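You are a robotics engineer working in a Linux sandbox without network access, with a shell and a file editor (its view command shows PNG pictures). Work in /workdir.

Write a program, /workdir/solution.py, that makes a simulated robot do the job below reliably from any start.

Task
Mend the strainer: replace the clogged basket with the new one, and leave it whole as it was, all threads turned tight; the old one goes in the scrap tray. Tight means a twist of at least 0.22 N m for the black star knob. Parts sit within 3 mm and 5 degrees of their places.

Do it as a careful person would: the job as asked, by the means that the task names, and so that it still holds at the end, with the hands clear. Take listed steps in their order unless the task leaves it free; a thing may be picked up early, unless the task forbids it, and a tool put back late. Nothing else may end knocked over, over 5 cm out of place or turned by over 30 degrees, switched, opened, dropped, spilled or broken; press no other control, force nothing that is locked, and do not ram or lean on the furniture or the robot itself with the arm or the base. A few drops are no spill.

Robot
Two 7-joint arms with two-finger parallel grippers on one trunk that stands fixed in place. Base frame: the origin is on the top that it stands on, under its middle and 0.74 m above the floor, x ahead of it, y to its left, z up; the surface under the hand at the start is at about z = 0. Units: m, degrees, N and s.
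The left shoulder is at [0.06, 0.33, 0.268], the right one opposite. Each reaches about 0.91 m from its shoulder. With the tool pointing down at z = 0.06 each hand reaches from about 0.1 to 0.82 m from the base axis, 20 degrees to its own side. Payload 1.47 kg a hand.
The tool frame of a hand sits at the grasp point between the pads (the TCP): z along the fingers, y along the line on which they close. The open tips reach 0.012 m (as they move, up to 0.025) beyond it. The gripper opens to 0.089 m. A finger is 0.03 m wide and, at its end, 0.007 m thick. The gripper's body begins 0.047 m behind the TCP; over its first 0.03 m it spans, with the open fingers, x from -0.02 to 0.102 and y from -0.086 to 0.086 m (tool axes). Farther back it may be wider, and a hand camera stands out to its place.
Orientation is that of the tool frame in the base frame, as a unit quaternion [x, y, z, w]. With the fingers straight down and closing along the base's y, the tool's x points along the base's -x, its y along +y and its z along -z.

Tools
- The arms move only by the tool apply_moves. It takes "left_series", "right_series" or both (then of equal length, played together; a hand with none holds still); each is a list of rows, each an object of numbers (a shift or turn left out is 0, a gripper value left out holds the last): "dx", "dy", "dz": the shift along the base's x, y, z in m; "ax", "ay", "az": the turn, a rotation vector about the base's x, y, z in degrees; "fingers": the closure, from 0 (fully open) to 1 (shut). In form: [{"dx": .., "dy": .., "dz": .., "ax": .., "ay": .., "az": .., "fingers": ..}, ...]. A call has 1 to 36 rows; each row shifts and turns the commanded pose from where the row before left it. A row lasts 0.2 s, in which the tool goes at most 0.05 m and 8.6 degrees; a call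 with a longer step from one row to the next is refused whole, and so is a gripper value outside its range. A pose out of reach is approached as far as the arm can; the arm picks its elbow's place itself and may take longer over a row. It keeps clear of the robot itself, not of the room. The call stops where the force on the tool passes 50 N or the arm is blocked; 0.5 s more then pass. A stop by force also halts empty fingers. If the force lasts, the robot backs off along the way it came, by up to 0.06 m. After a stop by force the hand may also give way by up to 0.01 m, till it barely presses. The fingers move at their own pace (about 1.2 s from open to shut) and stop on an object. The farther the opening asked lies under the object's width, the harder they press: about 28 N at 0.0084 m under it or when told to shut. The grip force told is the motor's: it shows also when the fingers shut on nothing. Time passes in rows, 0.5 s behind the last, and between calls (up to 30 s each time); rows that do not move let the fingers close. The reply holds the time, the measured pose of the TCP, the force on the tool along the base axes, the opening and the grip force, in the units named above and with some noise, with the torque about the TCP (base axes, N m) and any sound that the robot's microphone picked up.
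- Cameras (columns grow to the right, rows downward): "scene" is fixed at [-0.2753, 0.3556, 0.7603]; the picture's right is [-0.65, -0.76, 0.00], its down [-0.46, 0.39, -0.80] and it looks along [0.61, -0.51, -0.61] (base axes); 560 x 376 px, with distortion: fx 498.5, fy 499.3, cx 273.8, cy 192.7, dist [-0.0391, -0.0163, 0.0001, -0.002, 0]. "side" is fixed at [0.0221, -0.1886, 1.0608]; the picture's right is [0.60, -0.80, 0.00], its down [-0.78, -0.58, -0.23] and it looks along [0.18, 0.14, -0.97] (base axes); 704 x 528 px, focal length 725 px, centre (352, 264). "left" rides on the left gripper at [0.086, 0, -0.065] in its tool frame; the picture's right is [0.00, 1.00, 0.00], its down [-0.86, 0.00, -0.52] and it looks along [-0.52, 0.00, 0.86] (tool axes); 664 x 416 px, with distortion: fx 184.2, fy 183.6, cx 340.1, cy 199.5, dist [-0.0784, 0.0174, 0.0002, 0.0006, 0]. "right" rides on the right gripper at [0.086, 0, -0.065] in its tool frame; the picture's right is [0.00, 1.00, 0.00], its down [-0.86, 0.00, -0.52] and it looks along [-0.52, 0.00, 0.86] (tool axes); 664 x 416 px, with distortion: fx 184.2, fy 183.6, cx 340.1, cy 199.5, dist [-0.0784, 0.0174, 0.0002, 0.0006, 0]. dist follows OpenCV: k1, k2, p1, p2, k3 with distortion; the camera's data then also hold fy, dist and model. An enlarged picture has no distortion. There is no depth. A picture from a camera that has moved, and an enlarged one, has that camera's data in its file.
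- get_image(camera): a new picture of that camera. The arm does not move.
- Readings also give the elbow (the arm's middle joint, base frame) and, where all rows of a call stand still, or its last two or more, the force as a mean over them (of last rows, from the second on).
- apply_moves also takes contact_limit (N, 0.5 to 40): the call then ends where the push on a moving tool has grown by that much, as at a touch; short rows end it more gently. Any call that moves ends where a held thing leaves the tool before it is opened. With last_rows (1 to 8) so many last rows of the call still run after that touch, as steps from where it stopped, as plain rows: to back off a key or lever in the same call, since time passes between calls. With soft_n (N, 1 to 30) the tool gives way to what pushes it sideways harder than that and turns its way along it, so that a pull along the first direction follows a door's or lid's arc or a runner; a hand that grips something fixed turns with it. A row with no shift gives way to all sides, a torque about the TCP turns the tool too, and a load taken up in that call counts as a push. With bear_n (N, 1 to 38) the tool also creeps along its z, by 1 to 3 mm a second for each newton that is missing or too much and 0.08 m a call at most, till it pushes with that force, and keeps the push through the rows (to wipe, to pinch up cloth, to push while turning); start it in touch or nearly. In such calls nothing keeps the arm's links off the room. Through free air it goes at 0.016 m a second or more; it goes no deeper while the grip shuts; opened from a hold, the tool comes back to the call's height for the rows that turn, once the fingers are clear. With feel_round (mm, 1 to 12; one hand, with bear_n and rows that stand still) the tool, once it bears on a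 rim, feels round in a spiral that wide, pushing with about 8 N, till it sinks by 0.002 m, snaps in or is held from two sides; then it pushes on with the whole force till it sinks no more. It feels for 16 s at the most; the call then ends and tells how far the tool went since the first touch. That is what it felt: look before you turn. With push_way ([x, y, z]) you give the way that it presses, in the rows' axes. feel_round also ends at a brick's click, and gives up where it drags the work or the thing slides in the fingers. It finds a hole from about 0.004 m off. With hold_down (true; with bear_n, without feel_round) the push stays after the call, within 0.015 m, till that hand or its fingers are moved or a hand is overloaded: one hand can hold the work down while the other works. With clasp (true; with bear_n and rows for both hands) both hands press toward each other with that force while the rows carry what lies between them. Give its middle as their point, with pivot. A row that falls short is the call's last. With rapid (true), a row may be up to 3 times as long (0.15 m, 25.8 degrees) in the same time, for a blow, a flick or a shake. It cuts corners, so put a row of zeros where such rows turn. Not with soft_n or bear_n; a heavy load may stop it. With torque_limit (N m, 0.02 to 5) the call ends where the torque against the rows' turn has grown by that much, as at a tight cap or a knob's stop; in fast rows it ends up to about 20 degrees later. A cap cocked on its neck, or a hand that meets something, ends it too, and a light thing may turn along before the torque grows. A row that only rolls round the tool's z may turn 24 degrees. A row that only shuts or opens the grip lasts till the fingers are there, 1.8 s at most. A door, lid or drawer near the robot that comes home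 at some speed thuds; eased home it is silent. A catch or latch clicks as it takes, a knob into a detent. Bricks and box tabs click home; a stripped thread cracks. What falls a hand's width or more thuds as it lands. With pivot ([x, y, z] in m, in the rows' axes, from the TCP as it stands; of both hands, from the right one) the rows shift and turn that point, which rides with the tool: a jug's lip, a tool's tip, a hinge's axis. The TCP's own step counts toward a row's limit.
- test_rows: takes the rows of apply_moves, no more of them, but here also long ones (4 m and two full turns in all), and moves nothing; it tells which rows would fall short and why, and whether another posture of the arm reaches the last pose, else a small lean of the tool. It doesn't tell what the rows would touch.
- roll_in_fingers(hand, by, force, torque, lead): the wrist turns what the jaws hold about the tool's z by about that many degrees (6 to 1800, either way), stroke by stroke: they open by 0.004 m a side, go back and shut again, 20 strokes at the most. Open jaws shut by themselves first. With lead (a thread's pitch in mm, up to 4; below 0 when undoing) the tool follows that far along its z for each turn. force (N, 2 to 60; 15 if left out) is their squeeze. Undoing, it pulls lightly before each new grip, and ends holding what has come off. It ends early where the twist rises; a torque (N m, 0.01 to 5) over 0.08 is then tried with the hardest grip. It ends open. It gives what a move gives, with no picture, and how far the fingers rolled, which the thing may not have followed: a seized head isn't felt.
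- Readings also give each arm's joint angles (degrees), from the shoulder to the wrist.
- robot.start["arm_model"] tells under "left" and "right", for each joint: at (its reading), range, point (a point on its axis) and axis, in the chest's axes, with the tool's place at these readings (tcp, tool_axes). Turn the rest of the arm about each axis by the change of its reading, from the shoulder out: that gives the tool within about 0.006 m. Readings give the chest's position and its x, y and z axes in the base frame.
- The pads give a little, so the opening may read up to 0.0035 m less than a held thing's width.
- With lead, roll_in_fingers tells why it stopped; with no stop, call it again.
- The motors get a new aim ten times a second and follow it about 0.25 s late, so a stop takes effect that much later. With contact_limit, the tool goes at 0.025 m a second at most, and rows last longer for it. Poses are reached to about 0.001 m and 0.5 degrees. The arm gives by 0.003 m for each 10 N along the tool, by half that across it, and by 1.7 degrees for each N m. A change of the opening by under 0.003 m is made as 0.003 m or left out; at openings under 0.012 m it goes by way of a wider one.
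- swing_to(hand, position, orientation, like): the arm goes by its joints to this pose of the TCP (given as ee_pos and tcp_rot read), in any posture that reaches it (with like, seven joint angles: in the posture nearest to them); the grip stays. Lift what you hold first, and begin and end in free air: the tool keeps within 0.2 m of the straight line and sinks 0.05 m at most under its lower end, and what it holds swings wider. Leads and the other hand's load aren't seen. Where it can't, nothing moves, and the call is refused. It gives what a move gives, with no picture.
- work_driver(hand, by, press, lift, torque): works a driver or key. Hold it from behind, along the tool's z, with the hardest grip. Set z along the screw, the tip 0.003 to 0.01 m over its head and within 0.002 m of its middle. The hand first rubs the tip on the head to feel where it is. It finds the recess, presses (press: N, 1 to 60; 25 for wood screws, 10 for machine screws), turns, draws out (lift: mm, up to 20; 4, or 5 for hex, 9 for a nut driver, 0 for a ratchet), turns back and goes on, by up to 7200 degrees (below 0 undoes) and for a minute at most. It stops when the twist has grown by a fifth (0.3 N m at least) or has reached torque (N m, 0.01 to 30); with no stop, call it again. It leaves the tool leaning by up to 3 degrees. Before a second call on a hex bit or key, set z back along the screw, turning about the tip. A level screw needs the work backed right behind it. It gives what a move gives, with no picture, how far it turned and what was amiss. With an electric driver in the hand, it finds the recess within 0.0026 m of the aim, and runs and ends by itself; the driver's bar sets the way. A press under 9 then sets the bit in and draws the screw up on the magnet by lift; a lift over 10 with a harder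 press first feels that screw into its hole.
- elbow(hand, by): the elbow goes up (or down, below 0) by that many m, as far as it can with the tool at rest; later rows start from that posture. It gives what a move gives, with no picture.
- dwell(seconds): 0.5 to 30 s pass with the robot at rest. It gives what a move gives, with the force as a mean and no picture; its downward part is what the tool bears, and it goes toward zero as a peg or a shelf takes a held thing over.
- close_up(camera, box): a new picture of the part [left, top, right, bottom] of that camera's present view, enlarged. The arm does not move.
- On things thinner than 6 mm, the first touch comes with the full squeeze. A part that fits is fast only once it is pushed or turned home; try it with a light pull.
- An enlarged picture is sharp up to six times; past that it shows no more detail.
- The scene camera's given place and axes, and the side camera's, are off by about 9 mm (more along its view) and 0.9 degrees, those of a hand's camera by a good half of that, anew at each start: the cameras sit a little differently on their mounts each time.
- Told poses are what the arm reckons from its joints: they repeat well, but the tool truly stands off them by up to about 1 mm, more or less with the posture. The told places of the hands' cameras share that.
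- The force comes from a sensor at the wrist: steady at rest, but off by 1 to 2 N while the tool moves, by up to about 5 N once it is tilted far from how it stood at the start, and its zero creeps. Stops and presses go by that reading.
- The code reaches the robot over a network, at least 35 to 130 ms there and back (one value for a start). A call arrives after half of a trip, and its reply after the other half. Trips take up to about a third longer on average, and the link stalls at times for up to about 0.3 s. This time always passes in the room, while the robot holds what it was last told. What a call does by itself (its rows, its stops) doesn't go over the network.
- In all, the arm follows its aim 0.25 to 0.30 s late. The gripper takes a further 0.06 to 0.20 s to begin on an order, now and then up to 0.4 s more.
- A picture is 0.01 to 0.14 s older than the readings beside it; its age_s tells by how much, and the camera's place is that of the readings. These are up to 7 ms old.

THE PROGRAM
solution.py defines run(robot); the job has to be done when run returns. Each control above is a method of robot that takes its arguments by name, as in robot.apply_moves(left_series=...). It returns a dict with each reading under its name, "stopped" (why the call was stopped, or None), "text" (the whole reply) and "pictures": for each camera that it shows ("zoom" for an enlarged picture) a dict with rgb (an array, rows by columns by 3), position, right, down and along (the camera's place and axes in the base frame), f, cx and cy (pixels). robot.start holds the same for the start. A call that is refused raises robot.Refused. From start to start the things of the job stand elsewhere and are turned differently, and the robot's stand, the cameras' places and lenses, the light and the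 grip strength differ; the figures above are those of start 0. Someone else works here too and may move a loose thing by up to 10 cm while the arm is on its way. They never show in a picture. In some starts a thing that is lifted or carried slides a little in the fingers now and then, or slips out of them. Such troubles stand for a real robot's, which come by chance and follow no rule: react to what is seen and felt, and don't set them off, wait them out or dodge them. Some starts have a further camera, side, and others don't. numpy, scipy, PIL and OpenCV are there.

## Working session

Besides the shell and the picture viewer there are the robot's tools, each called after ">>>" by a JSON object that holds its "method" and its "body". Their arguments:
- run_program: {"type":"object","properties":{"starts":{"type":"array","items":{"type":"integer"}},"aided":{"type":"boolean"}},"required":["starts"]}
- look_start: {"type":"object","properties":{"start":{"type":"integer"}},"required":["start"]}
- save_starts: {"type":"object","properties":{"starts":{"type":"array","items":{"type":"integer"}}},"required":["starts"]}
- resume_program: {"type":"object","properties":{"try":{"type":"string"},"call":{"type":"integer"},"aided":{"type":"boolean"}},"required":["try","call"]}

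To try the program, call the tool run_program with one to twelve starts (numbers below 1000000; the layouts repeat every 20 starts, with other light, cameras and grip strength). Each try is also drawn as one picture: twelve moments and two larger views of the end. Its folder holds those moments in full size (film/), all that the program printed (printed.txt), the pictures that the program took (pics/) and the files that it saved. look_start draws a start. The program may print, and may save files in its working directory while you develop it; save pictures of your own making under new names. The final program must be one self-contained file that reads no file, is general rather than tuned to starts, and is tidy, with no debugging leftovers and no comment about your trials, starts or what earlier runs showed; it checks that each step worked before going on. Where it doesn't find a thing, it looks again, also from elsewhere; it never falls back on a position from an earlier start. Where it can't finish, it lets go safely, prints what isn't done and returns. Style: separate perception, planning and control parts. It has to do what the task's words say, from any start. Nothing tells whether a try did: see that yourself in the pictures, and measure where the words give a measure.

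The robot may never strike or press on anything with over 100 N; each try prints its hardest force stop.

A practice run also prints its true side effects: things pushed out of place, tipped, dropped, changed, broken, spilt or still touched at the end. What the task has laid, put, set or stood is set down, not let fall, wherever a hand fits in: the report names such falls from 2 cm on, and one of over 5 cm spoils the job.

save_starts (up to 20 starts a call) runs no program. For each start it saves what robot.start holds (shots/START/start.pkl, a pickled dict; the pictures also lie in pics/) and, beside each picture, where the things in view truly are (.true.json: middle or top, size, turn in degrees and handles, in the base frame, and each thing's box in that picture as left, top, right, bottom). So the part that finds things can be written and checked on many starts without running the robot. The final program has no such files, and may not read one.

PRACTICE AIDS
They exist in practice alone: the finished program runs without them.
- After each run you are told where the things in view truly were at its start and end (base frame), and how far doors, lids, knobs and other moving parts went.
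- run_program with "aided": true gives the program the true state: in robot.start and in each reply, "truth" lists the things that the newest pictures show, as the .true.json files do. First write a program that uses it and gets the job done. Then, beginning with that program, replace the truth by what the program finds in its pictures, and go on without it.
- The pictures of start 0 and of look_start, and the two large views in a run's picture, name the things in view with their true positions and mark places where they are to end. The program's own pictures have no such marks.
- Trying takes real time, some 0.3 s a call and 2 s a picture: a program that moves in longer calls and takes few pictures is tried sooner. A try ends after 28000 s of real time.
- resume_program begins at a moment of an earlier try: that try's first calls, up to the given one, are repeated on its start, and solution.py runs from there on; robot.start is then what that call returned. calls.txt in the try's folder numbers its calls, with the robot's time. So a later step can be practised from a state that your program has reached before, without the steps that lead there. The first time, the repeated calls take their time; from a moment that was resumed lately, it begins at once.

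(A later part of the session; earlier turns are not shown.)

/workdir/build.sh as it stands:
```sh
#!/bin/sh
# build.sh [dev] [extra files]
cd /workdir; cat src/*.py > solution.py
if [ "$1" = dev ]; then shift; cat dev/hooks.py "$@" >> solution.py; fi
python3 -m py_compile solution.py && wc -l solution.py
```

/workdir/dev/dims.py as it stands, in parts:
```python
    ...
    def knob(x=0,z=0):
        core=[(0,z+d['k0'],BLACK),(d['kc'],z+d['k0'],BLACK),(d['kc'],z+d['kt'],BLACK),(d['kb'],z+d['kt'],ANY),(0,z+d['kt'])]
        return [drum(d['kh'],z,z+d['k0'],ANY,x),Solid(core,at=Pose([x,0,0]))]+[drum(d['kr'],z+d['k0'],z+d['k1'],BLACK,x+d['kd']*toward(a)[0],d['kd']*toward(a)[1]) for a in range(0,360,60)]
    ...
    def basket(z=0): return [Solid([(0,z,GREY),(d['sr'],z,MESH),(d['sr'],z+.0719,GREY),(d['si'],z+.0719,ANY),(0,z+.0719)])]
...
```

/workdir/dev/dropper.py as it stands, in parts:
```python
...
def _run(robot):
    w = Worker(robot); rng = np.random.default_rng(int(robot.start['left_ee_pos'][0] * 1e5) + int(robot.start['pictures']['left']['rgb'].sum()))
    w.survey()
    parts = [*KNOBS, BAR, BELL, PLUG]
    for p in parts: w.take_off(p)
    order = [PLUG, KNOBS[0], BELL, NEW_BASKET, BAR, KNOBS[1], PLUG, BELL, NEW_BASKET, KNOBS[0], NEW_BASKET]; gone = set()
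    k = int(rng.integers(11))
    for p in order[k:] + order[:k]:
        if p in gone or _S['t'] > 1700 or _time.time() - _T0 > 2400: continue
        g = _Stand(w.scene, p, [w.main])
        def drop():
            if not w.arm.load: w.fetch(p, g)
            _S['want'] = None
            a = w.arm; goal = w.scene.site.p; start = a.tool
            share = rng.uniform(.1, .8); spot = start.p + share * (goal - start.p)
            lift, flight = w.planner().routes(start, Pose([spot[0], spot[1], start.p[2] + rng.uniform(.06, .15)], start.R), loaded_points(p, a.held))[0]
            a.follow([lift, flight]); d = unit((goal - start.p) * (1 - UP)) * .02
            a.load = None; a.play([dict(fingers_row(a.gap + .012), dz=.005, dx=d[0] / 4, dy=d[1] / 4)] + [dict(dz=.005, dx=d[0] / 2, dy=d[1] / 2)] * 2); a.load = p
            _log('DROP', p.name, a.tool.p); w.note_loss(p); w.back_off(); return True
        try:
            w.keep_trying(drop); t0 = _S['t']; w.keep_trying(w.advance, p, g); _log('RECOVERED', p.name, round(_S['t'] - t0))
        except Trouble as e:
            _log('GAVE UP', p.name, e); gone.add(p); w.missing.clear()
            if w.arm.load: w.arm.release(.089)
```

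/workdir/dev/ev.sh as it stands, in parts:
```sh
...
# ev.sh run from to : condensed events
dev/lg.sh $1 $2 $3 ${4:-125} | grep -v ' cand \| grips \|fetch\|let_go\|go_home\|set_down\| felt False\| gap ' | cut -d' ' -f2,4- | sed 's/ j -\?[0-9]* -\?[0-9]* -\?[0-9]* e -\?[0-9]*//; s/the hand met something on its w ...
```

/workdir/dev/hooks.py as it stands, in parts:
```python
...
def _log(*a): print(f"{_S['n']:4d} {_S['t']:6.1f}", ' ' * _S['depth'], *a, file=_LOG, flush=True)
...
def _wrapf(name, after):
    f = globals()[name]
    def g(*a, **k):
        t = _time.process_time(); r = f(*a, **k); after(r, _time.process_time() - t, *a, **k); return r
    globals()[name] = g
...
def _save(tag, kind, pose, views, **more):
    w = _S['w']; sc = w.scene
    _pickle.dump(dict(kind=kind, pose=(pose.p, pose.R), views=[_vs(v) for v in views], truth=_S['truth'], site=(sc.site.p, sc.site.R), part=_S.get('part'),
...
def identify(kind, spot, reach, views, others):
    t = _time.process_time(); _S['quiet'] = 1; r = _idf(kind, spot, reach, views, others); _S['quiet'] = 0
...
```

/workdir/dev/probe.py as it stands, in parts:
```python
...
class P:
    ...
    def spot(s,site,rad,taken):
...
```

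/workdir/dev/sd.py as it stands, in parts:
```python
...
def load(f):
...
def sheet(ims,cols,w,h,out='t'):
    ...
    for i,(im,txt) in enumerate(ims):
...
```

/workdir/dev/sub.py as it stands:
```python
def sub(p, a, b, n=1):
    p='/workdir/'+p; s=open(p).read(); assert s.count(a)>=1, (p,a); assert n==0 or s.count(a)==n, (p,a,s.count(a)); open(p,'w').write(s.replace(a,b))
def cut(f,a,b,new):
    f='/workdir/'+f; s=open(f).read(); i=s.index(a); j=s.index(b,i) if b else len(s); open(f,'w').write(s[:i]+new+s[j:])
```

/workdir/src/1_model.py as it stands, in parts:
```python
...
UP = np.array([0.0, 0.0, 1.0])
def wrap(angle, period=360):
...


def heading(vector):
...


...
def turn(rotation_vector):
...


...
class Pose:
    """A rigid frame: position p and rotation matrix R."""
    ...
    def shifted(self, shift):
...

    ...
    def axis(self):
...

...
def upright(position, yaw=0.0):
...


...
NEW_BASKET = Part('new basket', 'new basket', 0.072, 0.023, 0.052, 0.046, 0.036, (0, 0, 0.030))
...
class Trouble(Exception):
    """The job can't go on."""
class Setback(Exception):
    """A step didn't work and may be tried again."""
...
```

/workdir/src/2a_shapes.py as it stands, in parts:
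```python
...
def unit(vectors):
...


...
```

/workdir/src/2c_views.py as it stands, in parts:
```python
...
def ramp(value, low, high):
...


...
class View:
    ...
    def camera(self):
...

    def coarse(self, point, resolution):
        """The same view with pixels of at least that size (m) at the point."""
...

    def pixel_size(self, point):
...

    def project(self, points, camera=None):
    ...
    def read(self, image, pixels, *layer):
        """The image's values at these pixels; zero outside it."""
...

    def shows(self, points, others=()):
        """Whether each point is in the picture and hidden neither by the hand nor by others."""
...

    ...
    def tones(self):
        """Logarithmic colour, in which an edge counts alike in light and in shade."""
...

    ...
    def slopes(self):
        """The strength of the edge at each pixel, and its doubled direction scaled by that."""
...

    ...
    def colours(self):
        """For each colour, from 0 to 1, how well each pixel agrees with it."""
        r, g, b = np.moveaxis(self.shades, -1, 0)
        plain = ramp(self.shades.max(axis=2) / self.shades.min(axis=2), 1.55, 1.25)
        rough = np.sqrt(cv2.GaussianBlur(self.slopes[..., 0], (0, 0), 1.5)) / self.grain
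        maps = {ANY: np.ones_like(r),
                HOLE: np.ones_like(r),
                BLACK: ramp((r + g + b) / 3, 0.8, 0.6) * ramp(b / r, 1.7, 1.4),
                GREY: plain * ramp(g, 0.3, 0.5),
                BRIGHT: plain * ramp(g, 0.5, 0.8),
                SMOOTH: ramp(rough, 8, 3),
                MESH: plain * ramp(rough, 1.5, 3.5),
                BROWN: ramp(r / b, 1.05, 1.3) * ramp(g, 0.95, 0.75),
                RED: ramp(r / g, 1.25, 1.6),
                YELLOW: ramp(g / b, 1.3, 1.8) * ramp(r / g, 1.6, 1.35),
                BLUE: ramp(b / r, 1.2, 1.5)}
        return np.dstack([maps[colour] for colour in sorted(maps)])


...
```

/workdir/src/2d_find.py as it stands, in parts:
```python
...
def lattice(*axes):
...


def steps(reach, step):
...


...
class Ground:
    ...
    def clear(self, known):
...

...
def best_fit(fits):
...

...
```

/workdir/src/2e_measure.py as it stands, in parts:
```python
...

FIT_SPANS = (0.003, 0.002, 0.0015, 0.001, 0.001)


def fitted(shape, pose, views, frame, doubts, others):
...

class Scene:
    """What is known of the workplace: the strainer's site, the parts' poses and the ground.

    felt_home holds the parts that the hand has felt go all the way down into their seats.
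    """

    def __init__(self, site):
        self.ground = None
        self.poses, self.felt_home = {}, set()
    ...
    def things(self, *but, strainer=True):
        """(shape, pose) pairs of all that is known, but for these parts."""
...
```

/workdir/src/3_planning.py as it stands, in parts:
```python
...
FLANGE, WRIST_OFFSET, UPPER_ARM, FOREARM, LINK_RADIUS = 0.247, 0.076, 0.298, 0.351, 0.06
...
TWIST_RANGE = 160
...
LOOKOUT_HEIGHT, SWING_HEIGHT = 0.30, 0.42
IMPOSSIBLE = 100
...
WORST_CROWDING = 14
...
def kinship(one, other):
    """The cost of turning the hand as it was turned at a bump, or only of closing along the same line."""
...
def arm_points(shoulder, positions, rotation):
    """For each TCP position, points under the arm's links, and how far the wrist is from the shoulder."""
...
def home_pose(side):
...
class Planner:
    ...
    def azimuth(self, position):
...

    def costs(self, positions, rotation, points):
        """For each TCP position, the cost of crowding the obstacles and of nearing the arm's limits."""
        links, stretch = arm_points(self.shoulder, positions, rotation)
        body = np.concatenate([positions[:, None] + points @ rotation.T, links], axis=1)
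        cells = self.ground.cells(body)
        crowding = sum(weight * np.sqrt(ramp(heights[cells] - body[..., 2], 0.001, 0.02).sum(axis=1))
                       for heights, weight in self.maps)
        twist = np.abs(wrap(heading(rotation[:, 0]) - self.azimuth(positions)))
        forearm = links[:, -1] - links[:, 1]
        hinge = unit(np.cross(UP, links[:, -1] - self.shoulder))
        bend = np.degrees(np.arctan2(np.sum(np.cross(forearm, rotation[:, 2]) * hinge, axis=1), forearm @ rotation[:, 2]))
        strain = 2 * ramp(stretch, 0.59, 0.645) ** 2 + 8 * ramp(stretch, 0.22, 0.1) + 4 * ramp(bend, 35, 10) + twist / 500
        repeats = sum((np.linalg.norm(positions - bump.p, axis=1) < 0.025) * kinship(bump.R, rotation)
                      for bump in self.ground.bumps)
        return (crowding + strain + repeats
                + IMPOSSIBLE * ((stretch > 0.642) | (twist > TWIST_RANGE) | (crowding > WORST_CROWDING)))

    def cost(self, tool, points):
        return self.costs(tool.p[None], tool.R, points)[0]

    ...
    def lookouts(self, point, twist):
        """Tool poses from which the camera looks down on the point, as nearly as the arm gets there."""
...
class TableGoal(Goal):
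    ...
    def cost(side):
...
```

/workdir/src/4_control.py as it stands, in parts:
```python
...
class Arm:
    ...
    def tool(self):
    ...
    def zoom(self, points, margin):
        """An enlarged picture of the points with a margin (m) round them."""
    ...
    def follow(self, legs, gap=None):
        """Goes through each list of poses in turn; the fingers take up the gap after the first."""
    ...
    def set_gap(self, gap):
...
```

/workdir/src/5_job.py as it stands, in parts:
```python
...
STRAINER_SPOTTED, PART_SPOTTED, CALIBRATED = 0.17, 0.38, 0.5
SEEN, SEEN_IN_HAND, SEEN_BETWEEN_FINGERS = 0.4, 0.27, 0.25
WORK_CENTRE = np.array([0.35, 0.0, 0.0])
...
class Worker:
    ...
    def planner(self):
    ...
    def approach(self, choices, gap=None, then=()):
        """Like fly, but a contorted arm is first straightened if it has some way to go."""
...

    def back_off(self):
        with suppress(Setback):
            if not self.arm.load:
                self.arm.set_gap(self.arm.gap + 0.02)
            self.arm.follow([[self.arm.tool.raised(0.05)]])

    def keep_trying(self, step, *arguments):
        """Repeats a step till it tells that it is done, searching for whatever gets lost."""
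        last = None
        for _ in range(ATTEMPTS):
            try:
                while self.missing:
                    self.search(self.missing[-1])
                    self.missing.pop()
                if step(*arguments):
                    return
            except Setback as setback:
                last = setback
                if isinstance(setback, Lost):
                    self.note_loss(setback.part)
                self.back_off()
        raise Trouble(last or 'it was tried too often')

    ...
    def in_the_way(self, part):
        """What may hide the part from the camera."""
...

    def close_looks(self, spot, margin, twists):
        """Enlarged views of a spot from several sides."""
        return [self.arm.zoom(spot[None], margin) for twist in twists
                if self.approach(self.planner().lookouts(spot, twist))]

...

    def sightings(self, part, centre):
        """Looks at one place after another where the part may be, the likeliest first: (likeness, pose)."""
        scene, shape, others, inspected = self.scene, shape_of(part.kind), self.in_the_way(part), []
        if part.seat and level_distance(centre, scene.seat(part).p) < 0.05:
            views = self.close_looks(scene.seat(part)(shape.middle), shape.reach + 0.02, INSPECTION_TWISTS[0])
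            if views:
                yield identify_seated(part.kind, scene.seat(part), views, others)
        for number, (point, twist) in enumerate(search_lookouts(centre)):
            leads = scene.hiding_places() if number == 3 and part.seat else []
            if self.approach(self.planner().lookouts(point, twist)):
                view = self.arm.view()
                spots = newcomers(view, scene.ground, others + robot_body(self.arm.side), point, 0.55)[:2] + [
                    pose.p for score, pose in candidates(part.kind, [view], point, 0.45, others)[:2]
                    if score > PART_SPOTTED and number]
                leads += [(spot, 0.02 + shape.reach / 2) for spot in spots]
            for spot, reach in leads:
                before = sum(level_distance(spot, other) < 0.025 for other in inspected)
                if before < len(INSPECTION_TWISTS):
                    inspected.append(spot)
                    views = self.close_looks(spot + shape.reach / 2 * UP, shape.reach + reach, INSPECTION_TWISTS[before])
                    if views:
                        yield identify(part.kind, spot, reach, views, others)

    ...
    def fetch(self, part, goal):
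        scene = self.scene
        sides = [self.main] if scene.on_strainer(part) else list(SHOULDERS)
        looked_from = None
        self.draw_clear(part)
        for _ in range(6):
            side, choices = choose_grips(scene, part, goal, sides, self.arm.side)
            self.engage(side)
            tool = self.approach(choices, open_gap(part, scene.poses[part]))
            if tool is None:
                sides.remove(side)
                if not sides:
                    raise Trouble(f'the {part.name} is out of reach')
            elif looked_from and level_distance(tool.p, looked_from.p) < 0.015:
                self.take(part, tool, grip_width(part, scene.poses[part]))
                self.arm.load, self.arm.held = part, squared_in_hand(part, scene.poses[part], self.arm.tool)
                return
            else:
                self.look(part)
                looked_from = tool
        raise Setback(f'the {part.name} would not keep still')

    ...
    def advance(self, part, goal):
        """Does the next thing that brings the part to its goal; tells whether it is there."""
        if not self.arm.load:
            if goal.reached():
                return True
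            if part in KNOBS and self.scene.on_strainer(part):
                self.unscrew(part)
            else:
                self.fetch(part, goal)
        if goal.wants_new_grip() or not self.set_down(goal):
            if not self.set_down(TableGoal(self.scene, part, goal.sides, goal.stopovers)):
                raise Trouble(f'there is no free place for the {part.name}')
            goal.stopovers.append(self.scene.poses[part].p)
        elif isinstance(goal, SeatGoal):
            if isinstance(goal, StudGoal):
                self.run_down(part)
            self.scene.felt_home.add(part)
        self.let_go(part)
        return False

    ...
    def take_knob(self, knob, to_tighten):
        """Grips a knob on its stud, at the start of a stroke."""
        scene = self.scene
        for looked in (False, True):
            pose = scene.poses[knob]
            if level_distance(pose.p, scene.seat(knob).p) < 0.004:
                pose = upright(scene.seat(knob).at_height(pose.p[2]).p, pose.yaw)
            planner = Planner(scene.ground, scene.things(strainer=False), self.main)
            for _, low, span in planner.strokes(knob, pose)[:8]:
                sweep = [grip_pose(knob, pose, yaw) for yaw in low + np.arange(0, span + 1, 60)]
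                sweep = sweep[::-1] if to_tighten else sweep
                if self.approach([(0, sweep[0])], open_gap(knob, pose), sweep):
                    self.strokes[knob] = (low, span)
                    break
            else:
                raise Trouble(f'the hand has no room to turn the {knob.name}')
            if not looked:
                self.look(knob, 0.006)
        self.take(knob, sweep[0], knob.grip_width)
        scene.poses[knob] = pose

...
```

```bash
cd /workdir && cat > /tmp/a.py <<'E'
exec(open('/workdir/dev/sd.py').read())
ims=[]
for r,n in [('506',643),('513',480),('505',958),('514',905),('502',477),('502',504),('506',595),('513',425)]:
    d,sc,part,V,T=load(f'/workdir/runs/023_start{r}/m_{n}_id.pkl')
    for v in V[:2]:
        c=v.project(np.array(T['centre'])); h=0.055/v.pixel_size(np.array(T['centre']))
        M=np.array([[240/(2*h),0,120-c[0]*120/h],[0,240/(2*h),120-c[1]*120/h]])
        ims.append((cv2.warpAffine(v.rgb,M,(240,240),flags=cv2.INTER_AREA),f"{r}/{n} t{T['tilt']}"))
sheet(ims,4,240,240)
E
OMP_NUM_THREADS=1 python3 /tmp/a.py
```

```text
(no output)
```

View /workdir/v/t.png

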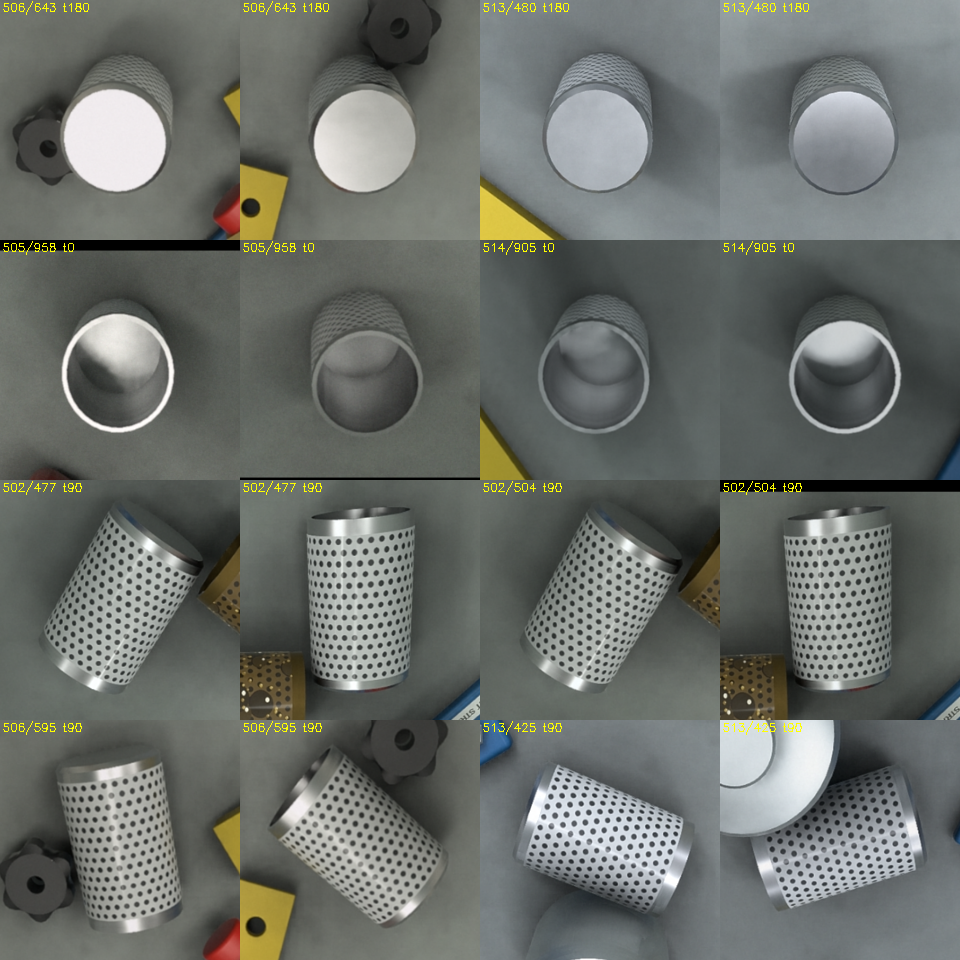

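```bash
cd /workdir && cat > /tmp/a.py <<'E'
exec(open('/workdir/dev/sd.py').read())
import re
def ends(pose,v):
    out=[]
    for z,s in ((0.072,1),(0,-1)):
        c=pose(z*UP); facing=s*pose.axis@unit(v.camera.p-c)
        if facing<0.1: continue
        vv=v.coarse(c,0.0005)
        P=lattice(steps(.017,.001),steps(.017,.001),[0]); P=P[np.linalg.norm(P,axis=1)<.017]
        px=vv.project(pose(P+z*UP)); sl=np.sqrt(vv.read(vv.slopes[...,0],px)); t=vv.read(vv.tones.mean(axis=2),px)
        A=np.column_stack([np.ones(len(P)),P[:,:2],P[:,:2]**2,P[:,0]*P[:,1]]); res=t-A@np.linalg.lstsq(A,t,rcond=None)[0]
        out.append(f"{'M' if s>0 else 'B'} f{facing:.2f} p95 {np.percentile(sl,95):.3f} g{vv.grain:.3f} res {res.std():.3f}")
    return out
for r in sorted(glob.glob('/workdir/runs/023_*/log.txt')):
    for l in open(r):
        m=re.match(r'\s*(\d+).*identify new basket \d+s ([\d.]+) \[(.*?)\] yaw (\S+) tilt (\d+) err \[(.*?)\] ttilt (\d+)',l)
        if not m or np.abs(np.array(m[6].split(),float)).max()>4: continue
        if int(m[7]) not in (0,180): continue
        d,sc,part,V,T=load(os.path.dirname(r)+f'/m_{m[1]}_id.pkl')
        pose=upright(np.array(T['centre'])-.036*UP)
        print(r[-11:-8],m[1],m[7],[e for v in V for e in ends(pose,v)])
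E
OMP_NUM_THREADS=1 python3 /tmp/a.py
```

```text
502 586 180 ['M f0.96 p95 0.007 g0.003 res 0.010', 'M f0.96 p95 0.024 g0.003 res 0.040']
504 433 0 ['M f0.85 p95 0.049 g0.006 res 0.069', 'M f0.84 p95 0.045 g0.006 res 0.047']
505 831 0 ['M f0.96 p95 0.066 g0.003 res 0.137', 'M f0.96 p95 0.072 g0.003 res 0.152']
505 958 0 ['M f0.98 p95 0.088 g0.005 res 0.177', 'M f0.94 p95 0.038 g0.005 res 0.073']
506 643 180 ['M f0.96 p95 0.002 g0.003 res 0.002', 'M f0.96 p95 0.008 g0.004 res 0.009']
506 663 180 ['M f0.94 p95 0.006 g0.003 res 0.005', 'M f0.98 p95 0.006 g0.003 res 0.007', 'M f0.91 p95 0.007 g0.003 res 0.005']
506 1136 0 ['M f0.94 p95 0.049 g0.004 res 0.087', 'M f0.93 p95 0.052 g0.004 res 0.099', 'M f0.98 p95 0.052 g0.004 res 0.092']
509 289 0 ['M f0.98 p95 0.048 g0.003 res 0.088', 'M f0.97 p95 0.042 g0.004 res 0.072']
509 706 0 ['M f0.96 p95 0.054 g0.003 res 0.119', 'M f0.96 p95 0.052 g0.003 res 0.126']
513 480 180 ['M f0.96 p95 0.006 g0.003 res 0.009', 'M f0.96 p95 0.013 g0.002 res 0.013']
514 753 0 ['M f0.97 p95 0.075 g0.004 res 0.151', 'M f0.97 p95 0.056 g0.004 res 0.137']
514 905 0 ['M f0.97 p95 0.043 g0.003 res 0.095', 'M f0.97 p95 0.093 g0.003 res 0.173']
```

```bash
cd /workdir && cat > /tmp/p.py <<'E'
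exec(open('/workdir/dev/sub.py').read())
sub('src/2c_views.py',"BLACK: ramp((r + g + b) / 3, 0.8, 0.6) * ramp(b / r, 1.7, 1.4),","BLACK: ramp((r + g + b) / 3, 0.8, 0.6) * ramp(np.maximum(b / r, r / g), 1.7, 1.4),")
E
python3 /tmp/p.py; cat > /tmp/a.py <<'E'
exec(open('/workdir/dev/sd.py').read())
import re,random
random.seed(1)
rows=[]
for r in sorted(glob.glob('/workdir/runs/023_*/log.txt'))[int(sys.argv[1])::2]:
    L=[]
    for l in open(r):
        m=re.match(r'\s*(\d+).*identify knob \d+s ([\d.]+) \[(.*?)\] yaw (\S+) tilt (\d+) err \[(.*?)\] ttilt (\d+)',l)
        if m and float(m[2])>.3: L.append((m[1],float(m[2]),np.abs(np.array(m[6].split(),float))[:2].max()<5,tuple(np.round(np.array(m[3].split(),float)[:2]/.04))))
    seen=Counter(); out=[]
    for n,s,true,key in L:
        seen[key]+=1
        if seen[key]>2: continue
        d,sc,part,V,T=load(os.path.dirname(r)+f'/m_{n}_id.pkl')
        s2,p=identify('knob',Pose(*d['pose']).p,d['reach'],V,sc.things(part))
        out.append(f"{n}{'T' if true else 'f'} {s:.2f}>{s2:.2f}")
    print(r[-11:-8],' | '.join(out),flush=True)
E
export OMP_NUM_THREADS=1; timeout 500 python3 /tmp/a.py 0 > /tmp/o0 & timeout 500 python3 /tmp/a.py 1 > /tmp/o1; wait; cat /tmp/o0 /tmp/o1
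```

```text
500 
502 408T 0.54>0.54
505 346f 0.42>0.28 | 408f 0.51>0.51 | 994T 0.50>0.52
509 310T 0.59>0.59 | 395T 0.54>0.54 | 832f 0.49>0.22 | 908f 0.44>0.27 | 961f 0.50>0.24 | 1131f 0.46>0.23
511 426f 0.36>0.16 | 505f 0.42>0.18 | 559T 0.33>0.33 | 611f 0.58>0.24 | 643T 0.31>0.31 | 862f 0.53>0.45
514 325T 0.54>0.54 | 368T 0.54>0.54 | 938T 0.54>0.54
501 626f 0.32>0.32 | 651f 0.46>0.23 | 728f 0.37>0.19 | 758T 0.34>0.34 | 782f 0.54>0.42 | 819f 0.40>0.25 | 849f 0.45>0.13 | 918f 0.41>0.25 | 993f 0.45>0.55 | 1022f 0.32>0.32 | 1060T 0.36>0.36 | 1083f 0.39>0.12 | 1116f 0.48>0.23 | 1165f 0.33>0.11 | 1229f 0.50>0.26
504 
506 368T 0.60>0.60 | 412T 0.71>0.71 | 703T 0.52>0.52
510 287T 0.54>0.54 | 349T 0.64>0.64 | 518T 0.65>0.65 | 564T 0.65>0.65
513 392T 0.61>0.61 | 585T 0.59>0.59 | 1099T 0.56>0.56 | 1130T 0.59>0.59 | 1176T 0.46>0.46
518 399f 0.40>0.22 | 516f 0.58>0.33 | 652f 0.48>0.32 | 732f 0.53>0.32 | 1091f 0.33>0.29 | 1119f 0.49>0.27 | 1168f 0.35>0.08 | 1228f 0.41>0.22
```

```bash
cd /workdir && cat > /tmp/p.py <<'E'
exec(open('/workdir/dev/sub.py').read())
P='src/3_planning.py'
cut(P,"    def costs(self, positions, rotation, points):","    def cost(self, tool, points):",'''    def strain(self, positions, rotation, links, stretch):
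        """For each TCP position, the cost of nearing the arm's limits, the other arm or the room behind."""
        elbow, wrist = links[:, 1], links[:, -1]
        hinge = unit(np.cross(UP, wrist - self.shoulder))
        bend = np.degrees(np.arctan2(np.sum(np.cross(wrist - elbow, rotation[:, 2]) * hinge, axis=1),
                                     (wrist - elbow) @ rotation[:, 2]))
        elbow_back = np.sum((self.shoulder - elbow) * np.cross(hinge, UP), axis=1)
        other_shoulder = self.shoulder * [1, -1, 1]
        elbow_room = np.linalg.norm((positions - FLANGE * rotation[:, 2] - other_shoulder)[:, :2], axis=1)
        twist = np.abs(wrap(heading(rotation[:, 0]) - self.azimuth(positions)))
        return (2 * ramp(stretch, 0.59, 0.645) ** 2 + 8 * ramp(stretch, 0.22, 0.1) + 4 * ramp(bend, 35, 10)
                + 10 * ramp(elbow_back, 0.15, 0.2) + 8 * ramp(elbow_room, 0.23, 0.195) + twist / 500
                + IMPOSSIBLE * ((stretch > 0.642) | (twist > TWIST_RANGE)))

    def costs(self, positions, rotation, points):
        """For each TCP position, the cost of crowding the obstacles, of strain, and of repeating a bump."""
        links, stretch = arm_points(self.shoulder, positions, rotation)
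        body = np.concatenate([positions[:, None] + points @ rotation.T, links], axis=1)
        cells = self.ground.cells(body)
        crowding = sum(weight * np.sqrt(ramp(heights[cells] - body[..., 2], 0.001, 0.02).sum(axis=1))
                       for heights, weight in self.maps)
        repeats = sum((np.linalg.norm(positions - bump.p, axis=1) < 0.025) * kinship(bump.R, rotation)
                      for bump in self.ground.bumps)
        return (crowding + IMPOSSIBLE * (crowding > WORST_CROWDING) + repeats
                + self.strain(positions, rotation, links, stretch))

''')
sub(P,"elbow_room","neighbour") if False else None
s=open(P).read().replace('elbow_room','apart'); open(P,'w').write(s)
J='src/5_job.py'
cut(J,"    def back_off(self):","    def keep_trying(",'''    def back_off(self):
        """Eases an empty hand and rises a little, or failing that draws towards the arm's own side."""
        arm = self.arm
        if not arm.load:
            with suppress(Setback):
                arm.set_gap(arm.gap + 0.02)
        for way in (UP, unit(home_pose(arm.side).p - arm.tool.p))[int(arm.tool.p[2] > LOOKOUT_HEIGHT - 0.01):]:
            with suppress(Setback):
                arm.follow([[arm.tool.shifted(0.05 * way)]])
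                return

''')
sub(J,"raise Trouble(f'the {part.name} is out of reach')","raise Setback(f'the {part.name} is out of reach')")
sub(J,"raise Trouble(f'there is no free place for the {part.name}')","raise Setback(f'there is no free place for the {part.name}')")
sub(J,"raise Trouble(f'the hand has no room to turn the {knob.name}')","raise Setback(f'the hand has no room to turn the {knob.name}')")
cut(J,"    def close_looks(self, spot, margin, twists):","    def sightings(",'''    def look_out_over(self, point, twist):
        """Brings the camera over a point, and tells whether it got there."""
        try:
            return self.approach(self.planner().lookouts(point, twist)) is not None
        except Lost:
            raise
        except Setback:
            self.back_off()
            return False

    def close_looks(self, spot, margin, twists):
        """Enlarged views of a spot from several sides."""
        return [self.arm.zoom(spot[None], margin) for twist in twists if self.look_out_over(spot, twist)]

    def right_way_round(self, basket, pose):
        """A basket looks much the same either way round, so the camera looks into its ends."""
        ways = [pose, pose @ Pose(basket.height * UP, turn([0, 180, 0]))]
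        hollows = []
        for way in ways:
            mouth = way @ Pose(basket.height * UP)
            point = mouth.p + 0.09 * way.axis * (1 - UP)
            seen = way.tilt < 120 and self.look_out_over(point, heading(way.axis) - self.planner().azimuth(point))
            hollows.append(seen and hollowness(mouth, self.arm.zoom(mouth.p[None], 0.04), self.in_the_way(basket)))
        return ways[np.argmax(hollows)]

    def search(self, part):
        """Takes the first clear sighting of a part, or else the best faint one."""
        scene = self.scene
        last = scene.poses.get(part)
        score, pose = GLIMPSED, None
        for sighting in self.sightings(part, (last or scene.site).p * (1 - UP)):
            score, pose = best_fit([(score, pose), sighting])
            if score > SEEN:
                break
        if pose is None:
            raise Trouble(f'the {part.name} is nowhere to be seen')
        if score <= SEEN or last and np.linalg.norm(pose.p - last.p) < 0.005:
            self.false_alarms[part] += 1
        scene.poses[part] = self.right_way_round(part, pose) if part is NEW_BASKET else pose
        scene.ground.clear(scene.things(self.arm.load))

''')
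sub(J,"""            if self.approach(self.planner().lookouts(point, twist)):
                view = self.arm.view()""","""            if self.look_out_over(point, twist):
                view = self.arm.view()""")
sub(J,"SEEN, SEEN_IN_HAND, SEEN_BETWEEN_FINGERS = 0.4, 0.27, 0.25","SEEN, GLIMPSED, SEEN_IN_HAND, SEEN_BETWEEN_FINGERS = 0.4, 0.31, 0.27, 0.25")
M='src/2e_measure.py'
sub(M,"class Scene:",'''def hollowness(end, view, others):
    """Above 0 where a basket's end looks open, below 0 where it looks smooth, and 0 where it can't be seen."""
    spots = lattice(steps(0.017, 0.001), steps(0.017, 0.001), [0])
    spots = spots[np.linalg.norm(spots, axis=1) < 0.017]
    spots = spots[view.shows(end(spots), others)]
    if len(spots) < 600 or end.axis @ unit(view.camera.p - end.p) < 0.25:
        return 0.0
    view = view.coarse(end.p, 0.0005)
    tones = view.read(view.tones.mean(axis=2), view.project(end(spots)))
    shading = np.column_stack([spots[:, 0] ** i * spots[:, 1] ** j for i in range(3) for j in range(3 - i)])
    unevenness = np.std(tones - shading @ np.linalg.lstsq(shading, tones, rcond=None)[0])
    return float(np.log(unevenness / SMOOTH_FLOOR + 1e-3))


class Scene:''')
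sub(M,"FIT_SPANS = (0.003, 0.002, 0.0015, 0.001, 0.001)\n","FIT_SPANS = (0.003, 0.002, 0.0015, 0.001, 0.001)\nSMOOTH_FLOOR = 0.026\n")
E
python3 /tmp/p.py
cat >> dev/hooks.py <<'E'
_wrapf('hollowness', lambda r, dt, end, view, others: (_log('  hollow', f'{r:.2f}', 'facing', round(float(end.axis @ unit(view.camera.p - end.p)), 2)), _save('end', '', end, [view])))
E
sed 's/order = \[PLUG.*; gone/order = [NEW_BASKET, BELL, NEW_BASKET, NEW_BASKET, BELL, NEW_BASKET]; gone/; s/rng.integers(11)/rng.integers(6)/; s/> 1700/> 1300/' dev/dropper.py > dev/dropper2.py; grep -n 'order' dev/dropper2.py; ./build.sh dev
```

```text
10:    order = [NEW_BASKET, BELL, NEW_BASKET, NEW_BASKET, BELL, NEW_BASKET]; gone = set()
12:    for p in order[k:] + order[:k]:
2159 solution.py
```

```bash
cd /workdir && ./build.sh dev dev/dropper2.py
```

```text
2187 solution.py
```

>>> {"method": "run_program", "body": {"starts": [500,502,506,513,523,525,531,537], "aided": true}}

```text
start 500: the program ran to its end; ended at 2028 s after 1621 calls; force stops 0; side effects: none; picture: runs/024_start500/film.png
truly, at the start (base frame, m): new basket middle [0.293, 0.031, 0.036], turned 72.0 degrees; bell cover middle [0.148, 0.007, 0.098], turned -45.0 degrees; yellow clamp bar middle [0.148, 0.007, 0.158], turned -45.0 degrees; black star knob middle [0.103, 0.052, 0.175], turned -45.0 degrees; black star knob middle [0.194, -0.038, 0.175], turned -45.0 degrees; scrap tray top [0.403, -0.219, 0.004], turned -45.0 degrees; leaflet middle [0.417, 0.198, 0.133], turned -63.0 degrees; scrap tray middle [0.403, -0.219, 0.02], turned -45.0 degrees
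truly, at the end (base frame, m): new basket middle [0.188, -0.153, 0.034], turned -60.0 degrees; magnet plug middle [0.248, 0.106, 0.018], turned -75.0 degrees; bell cover middle [0.322, -0.034, 0.054], turned -52.0 degrees; yellow clamp bar middle [0.545, -0.106, 0.006], turned -15.0 degrees; black star knob middle [0.237, -0.163, 0.011], turned -53.0 degrees; black star knob middle [0.293, -0.188, 0.011], turned 130.0 degrees; clogged basket middle [0.333, 0.066, 0.023], turned -103.0 degrees; scrap tray top [0.403, -0.219, 0.004], turned -45.0 degrees; leaflet middle [0.417, 0.198, 0.133], turned -63.0 degrees; red-plugged valve body middle [-0.153, 0.045, 0.027], turned -32.0 degrees; scrap tray middle [0.403, -0.219, 0.02], turned -45.0 degrees

start 502: the program ran to its end; ended at 823 s after 525 calls; force stops 0; side effects: none; picture: runs/024_start502/film.png
truly, at the start (base frame, m): new basket middle [0.218, -0.002, 0.036], turned -47.0 degrees; bell cover middle [0.31, -0.1, 0.098], turned -90.0 degrees; yellow clamp bar middle [0.31, -0.1, 0.158], turned -90.0 degrees; black star knob middle [0.31, -0.036, 0.175], turned -90.0 degrees; black star knob middle [0.31, -0.164, 0.175], turned -90.0 degrees; scrap tray top [0.33, -0.44, 0.004], turned -90.0 degrees; scrap tray middle [0.33, -0.44, 0.02], turned -90.0 degrees; leaflet middle [0.583, -0.138, 0.133], turned -82.0 degrees
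truly, at the end (base frame, m): new basket middle [0.218, -0.002, 0.036], turned -47.0 degrees; magnet plug middle [0.472, -0.439, 0.018], turned -136.0 degrees; bell cover middle [0.31, -0.037, 0.149], turned -99.0 degrees; yellow clamp bar middle [0.269, 0.201, 0.006], turned -105.0 degrees; black star knob middle [0.31, 0.08, 0.011], turned 88.0 degrees; black star knob middle [0.391, -0.279, 0.011], turned 164.0 degrees; clogged basket middle [0.31, -0.1, 0.066], turned -90.0 degrees; scrap tray top [0.33, -0.44, 0.004], turned -90.0 degrees; leaflet middle [0.583, -0.138, 0.133], turned -82.0 degrees; red-plugged valve body middle [0.124, 0.14, 0.027], turned -77.0 degrees; scrap tray middle [0.33, -0.44, 0.02], turned -90.0 degrees

start 506: the program ran to its end; ended at 1448 s after 1088 calls; force stops 0; side effects: strainer clogged was dropped, not set down; strainer bell was dropped, not set down; strainer basket was dropped, not set down; picture: runs/024_start506/film.png
truly, at the start (base frame, m): new basket middle [0.31, 0.041, 0.036], turned -107.0 degrees; bell cover middle [0.148, 0.007, 0.098], turned -45.0 degrees; yellow clamp bar middle [0.148, 0.007, 0.158], turned -45.0 degrees; black star knob middle [0.103, 0.052, 0.175], turned -45.0 degrees; black star knob middle [0.194, -0.038, 0.175], turned -45.0 degrees; scrap tray top [0.366, -0.137, 0.004], turned 115.0 degrees; leaflet middle [0.347, 0.332, 0.133], turned -47.0 degrees; scrap tray middle [0.366, -0.137, 0.02], turned 115.0 degrees
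truly, at the end (base frame, m): new basket middle [0.372, 0.13, 0.036], turned -154.0 degrees; magnet plug middle [0.348, -0.304, 0.018], turned -45.0 degrees; bell cover middle [0.146, 0.159, 0.054], turned -169.0 degrees; yellow clamp bar middle [0.544, -0.087, 0.006], turned -74.0 degrees; black star knob middle [0.445, 0.02, 0.011], turned 42.0 degrees; black star knob middle [0.219, 0.135, 0.011], turned 83.0 degrees; clogged basket middle [0.313, -0.039, 0.023], turned 145.0 degrees; scrap tray top [0.367, -0.139, 0.004], turned 116.0 degrees; scrap tray middle [0.367, -0.139, 0.02], turned 116.0 degrees

start 513: the program ran to its end; ended at 1345 s after 985 calls; force stops 0; side effects: none; picture: runs/024_start513/film.png
truly, at the start (base frame, m): new basket middle [0.701, 0.107, 0.036], turned 78.0 degrees; bell cover middle [0.5, 0.01, 0.098], turned 0.0 degrees; yellow clamp bar middle [0.5, 0.01, 0.158], turned 0.0 degrees; black star knob middle [0.436, 0.01, 0.175], turned 0.0 degrees; black star knob middle [0.564, 0.01, 0.175], turned 0.0 degrees; scrap tray top [0.84, 0.03, 0.004], turned 0.0 degrees; leaflet middle [0.444, 0.36, 0.133], turned -10.0 degrees; red-plugged valve body middle [0.26, -0.176, 0.027], turned 13.0 degrees
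truly, at the end (base frame, m): new basket middle [1.044, 0.09, 0.023], turned -37.0 degrees; magnet plug middle [0.419, 0.13, 0.018], turned 0.0 degrees; bell cover middle [0.267, -0.004, 0.054], turned -1.0 degrees; yellow clamp bar middle [0.459, -0.169, 0.006], turned 0.0 degrees; black star knob middle [0.34, 0.069, 0.011], turned -121.0 degrees; black star knob middle [0.595, -0.13, 0.011], turned -40.0 degrees; clogged basket middle [0.63, -0.086, 0.023], turned -93.0 degrees; scrap tray top [0.841, 0.028, 0.004], turned 1.0 degrees; red-plugged valve body middle [0.26, -0.176, 0.027], turned 13.0 degrees; leaflet middle [0.444, 0.36, 0.133], turned -10.0 degrees

start 523: the program ran to its end; ended at 1713 s after 1173 calls; force stops 0; side effects: strainer basket on the floor; picture: runs/024_start523/film.png
truly, at the start (base frame, m): new basket middle [0.199, -0.241, 0.036], turned -33.0 degrees; bell cover middle [0.26, -0.05, 0.098], turned -90.0 degrees; yellow clamp bar middle [0.26, -0.05, 0.158], turned -90.0 degrees; black star knob middle [0.26, 0.014, 0.175], turned -90.0 degrees; black star knob middle [0.26, -0.114, 0.175], turned -90.0 degrees; scrap tray top [0.28, -0.39, 0.004], turned -90.0 degrees; leaflet middle [0.502, -0.025, 0.133], turned -79.0 degrees; scrap tray middle [0.28, -0.39, 0.02], turned -90.0 degrees
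truly, at the end (base frame, m): new basket middle [-0.494, -0.264, -0.704], turned 78.0 degrees; magnet plug middle [0.14, 0.049, 0.018], turned -90.0 degrees; bell cover middle [0.359, -0.164, 0.054], turned -109.0 degrees; yellow clamp bar middle [0.278, 0.21, 0.006], turned -75.0 degrees; black star knob middle [0.199, 0.11, 0.011], turned 112.0 degrees; black star knob middle [0.351, -0.174, 0.016], turned 138.0 degrees; clogged basket middle [0.368, -0.157, 0.144], turned -75.0 degrees; scrap tray top [0.28, -0.39, 0.004], turned -90.0 degrees; scrap tray middle [0.28, -0.39, 0.02], turned -90.0 degrees

start 525: the program ran to its end; ended at 1537 s after 1126 calls; force stops 7, the hardest at 75 N; side effects: none; picture: runs/024_start525/film.png
truly, at the start (base frame, m): new basket middle [0.244, 0.096, 0.036], turned 46.0 degrees; bell cover middle [0.361, 0.205, 0.098], turned -135.0 degrees; yellow clamp bar middle [0.361, 0.205, 0.158], turned -135.0 degrees; black star knob middle [0.406, 0.25, 0.175], turned -135.0 degrees; black star knob middle [0.315, 0.16, 0.175], turned -135.0 degrees; scrap tray top [0.134, -0.05, 0.004], turned -135.0 degrees; leaflet middle [0.563, 0.019, 0.133], turned -127.0 degrees
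truly, at the end (base frame, m): new basket middle [0.171, 0.374, 0.023], turned 61.0 degrees; magnet plug middle [0.5, 0.433, 0.018], turned 134.0 degrees; bell cover middle [0.404, 0.612, 0.036], turned 98.0 degrees; yellow clamp bar middle [0.629, 0.363, 0.006], turned -135.0 degrees; black star knob middle [0.488, 0.334, 0.011], turned 58.0 degrees; black star knob middle [0.308, 0.003, 0.011], turned 138.0 degrees; clogged basket middle [0.361, 0.205, 0.066], turned -135.0 degrees; scrap tray top [0.134, -0.05, 0.004], turned -135.0 degrees; red-plugged valve body middle [0.407, 0.511, 0.027], turned -128.0 degrees

start 531: the program ran to its end; ended at 1534 s after 1043 calls; force stops 0; side effects: none; picture: runs/024_start531/film.png
truly, at the start (base frame, m): new basket middle [0.665, -0.04, 0.036], turned 168.0 degrees; bell cover middle [0.5, -0.01, 0.098], turned 180.0 degrees; yellow clamp bar middle [0.5, -0.01, 0.158], turned 180.0 degrees; black star knob middle [0.564, -0.01, 0.175], turned -180.0 degrees; black star knob middle [0.436, -0.01, 0.175], turned -180.0 degrees; scrap tray top [0.16, -0.03, 0.004], turned 180.0 degrees; leaflet middle [0.634, -0.212, 0.133], turned -179.0 degrees
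truly, at the end (base frame, m): new basket middle [0.28, 0.106, 0.036], turned -66.0 degrees; magnet plug middle [0.181, 0.11, 0.018], turned 180.0 degrees; bell cover middle [0.32, -0.07, 0.054], turned -165.0 degrees; yellow clamp bar middle [0.319, 0.191, 0.006], turned 180.0 degrees; black star knob middle [0.441, 0.109, 0.011], turned -30.0 degrees; black star knob middle [0.34, 0.05, 0.011], turned 0.0 degrees; clogged basket middle [0.5, -0.01, 0.066], turned -180.0 degrees; scrap tray top [0.16, -0.03, 0.004], turned 180.0 degrees; scrap tray middle [0.16, -0.03, 0.02], turned 180.0 degrees

start 537: the program ran to its end; ended at 1429 s after 958 calls; force stops 0; side effects: strainer bell is still touched; strainer basket was dropped, not set down; strainer bell was dropped, not set down; picture: runs/024_start537/film.png
truly, at the start (base frame, m): new basket middle [0.673, -0.096, 0.036], turned 16.0 degrees; bell cover middle [0.5, 0.01, 0.098], turned 0.0 degrees; yellow clamp bar middle [0.5, 0.01, 0.158], turned 0.0 degrees; black star knob middle [0.436, 0.01, 0.175], turned 0.0 degrees; black star knob middle [0.564, 0.01, 0.175], turned 0.0 degrees; scrap tray top [0.84, 0.03, 0.004], turned 0.0 degrees
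truly, at the end (base frame, m): new basket middle [0.255, 0.114, 0.036], turned -51.0 degrees; magnet plug middle [0.621, -0.19, 0.018], turned 0.0 degrees; bell cover middle [0.092, -0.04, 0.046], turned 163.0 degrees; yellow clamp bar middle [0.421, -0.191, 0.006], turned -30.0 degrees; black star knob middle [0.34, 0.07, 0.011], turned -122.0 degrees; black star knob middle [0.539, -0.135, 0.015], turned -164.0 degrees; clogged basket middle [0.46, 0.089, 0.036], turned 0.0 degrees; scrap tray top [0.84, 0.03, 0.004], turned 0.0 degrees
```

```bash
cd /workdir; for s in 500 502 506 513 523 525 531 537; do echo "== $s"; grep 'DROP\|RECOVERED\|GAVE UP\|Traceback\|hollow' runs/024_start$s/log.txt | sed 's/  */ /g; s/ facing /@/; s/\[.*//; s/was not where it should be//; s/new basket/NB/; s/bell cover/bell/' | awk '{ $2=""; printf "%s; ", $0}' | sed 's/  */ /g; s/hollow/h/g' | cut -c1-900; echo; done
```

```text
== 500
284 DROP NB; 303 h 1.34@0.95; 331 h 1.36@0.96; 380 h -0.68@0.47; 385 h 0.00@0.44; 445 RECOVERED NB 204; 460 DROP bell; 536 RECOVERED bell 96; 551 DROP NB; 617 h 1.33@0.96; 617 RECOVERED NB 84; 642 h 1.33@0.96; 658 DROP NB; 759 h 0.00@0.22; 764 h 0.00@0.46; 1186 h 0.00@0.32; 1532 h 0.00@0.26; 1540 h 0.00@0.5; 1621 GAVE UP NB the hand met something on its way to the new basket; 

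== 502
268 DROP bell; 491 GAVE UP bell the strainer could not be measured; 525 GAVE UP NB the strainer could not be measured; 

== 506
313 DROP NB; 332 h 1.68@0.95; 370 h 1.94@0.37; 375 h -0.97@0.47; 421 h 1.94@0.31; 426 h -0.95@0.47; 474 h 1.71@0.96; 474 RECOVERED NB 214; 489 DROP NB; 514 h 1.00@0.96; 514 RECOVERED NB 25; 529 DROP bell; 617 RECOVERED bell 104; 644 h 1.60@0.96; 660 DROP NB; 680 h 2.36@0.96; 708 h 2.38@0.96; 737 h 1.80@0.95; 764 RECOVERED NB 116; 793 h 1.26@0.96; 809 DROP NB; 890 h 0.00@0.5; 895 h 0.00@0.31; 1088 GAVE UP NB the new basket is out of reach; 

== 513
270 DROP bell; 313 RECOVERED bell 48; 352 h 0.00@0.93; 399 DROP NB; 482 h 0.00@0.44; 487 h 0.00@0.34; 530 h 1.41@0.95; 550 h 1.31@0.95; 599 h 1.30@0.96; 599 RECOVERED NB 250; 613 DROP NB; 680 h 0.00@0.77; 918 GAVE UP NB the new basket is out of reach; 934 DROP bell; 985 RECOVERED bell 59; 

== 523
268 DROP NB; 293 h 1.44@0.9; 293 RECOVERED NB 24; 307 DROP NB; 528 h 0.00@0.46; 532 h 0.00@0.31; 649 h 1.45@0.95; 677 RECOVERED NB 546; 693 DROP bell; 711 RECOVERED bell 17; 726 DROP NB; 941 h 0.00@0.45; 946 h 0.00@0.32; 1173 GAVE UP NB the new basket is out of reach; 

== 525
273 DROP NB; 295 h -1.13@0.49; 300 h 0.00@0.01; 368 h 1.73@0.45; 371 h 0.89@0.4; 469 h 1.72@0.96; 469 RECOVERED NB 236; 485 DROP NB; 510 h 1.03@0.49; 515 h 0.54@0.36; 626 h -1.39@0.92; 676 h 1.67@0.45; 681 h -0.82@0.47; 859 GAVE UP NB the new basket would not go down into its place; 892 DROP bell; 1125 GAVE UP bell stopped in row 1 (left hand): the force on the tool passed its limit at 52 N (the readings are from after the stop); the commanded pose is now the measured one; 

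== 531
283 DROP NB; 303 h 1.48@0.95; 363 h 0.70@0.48; 367 h 0.00@-0.06; 506 h -1.17@0.96; 655 h -1.33@0.96; 949 h -1.55@0.96; 1012 h 1.82@0.46; 1017 h -0.77@0.41; 1043 RECOVERED NB 1065; 

== 537
270 DROP NB; 289 h 1.49@0.95; 310 h 1.98@0.95; 362 h 1.28@0.95; 362 RECOVERED NB 109; 381 DROP bell; 401 RECOVERED bell 18; 416 DROP NB; 437 h 1.60@0.96; 437 RECOVERED NB 21; 475 h 1.98@0.47; 480 h -0.55@0.46; 508 h 1.97@0.47; 513 h -0.49@0.46; 529 DROP NB; 563 h 0.23@0.52; 568 h 2.34@0.41; 617 h 1.62@0.96; 617 RECOVERED NB 121; 633 DROP bell; 958 GAVE UP bell the bell cover is nowhere to be seen; 
```

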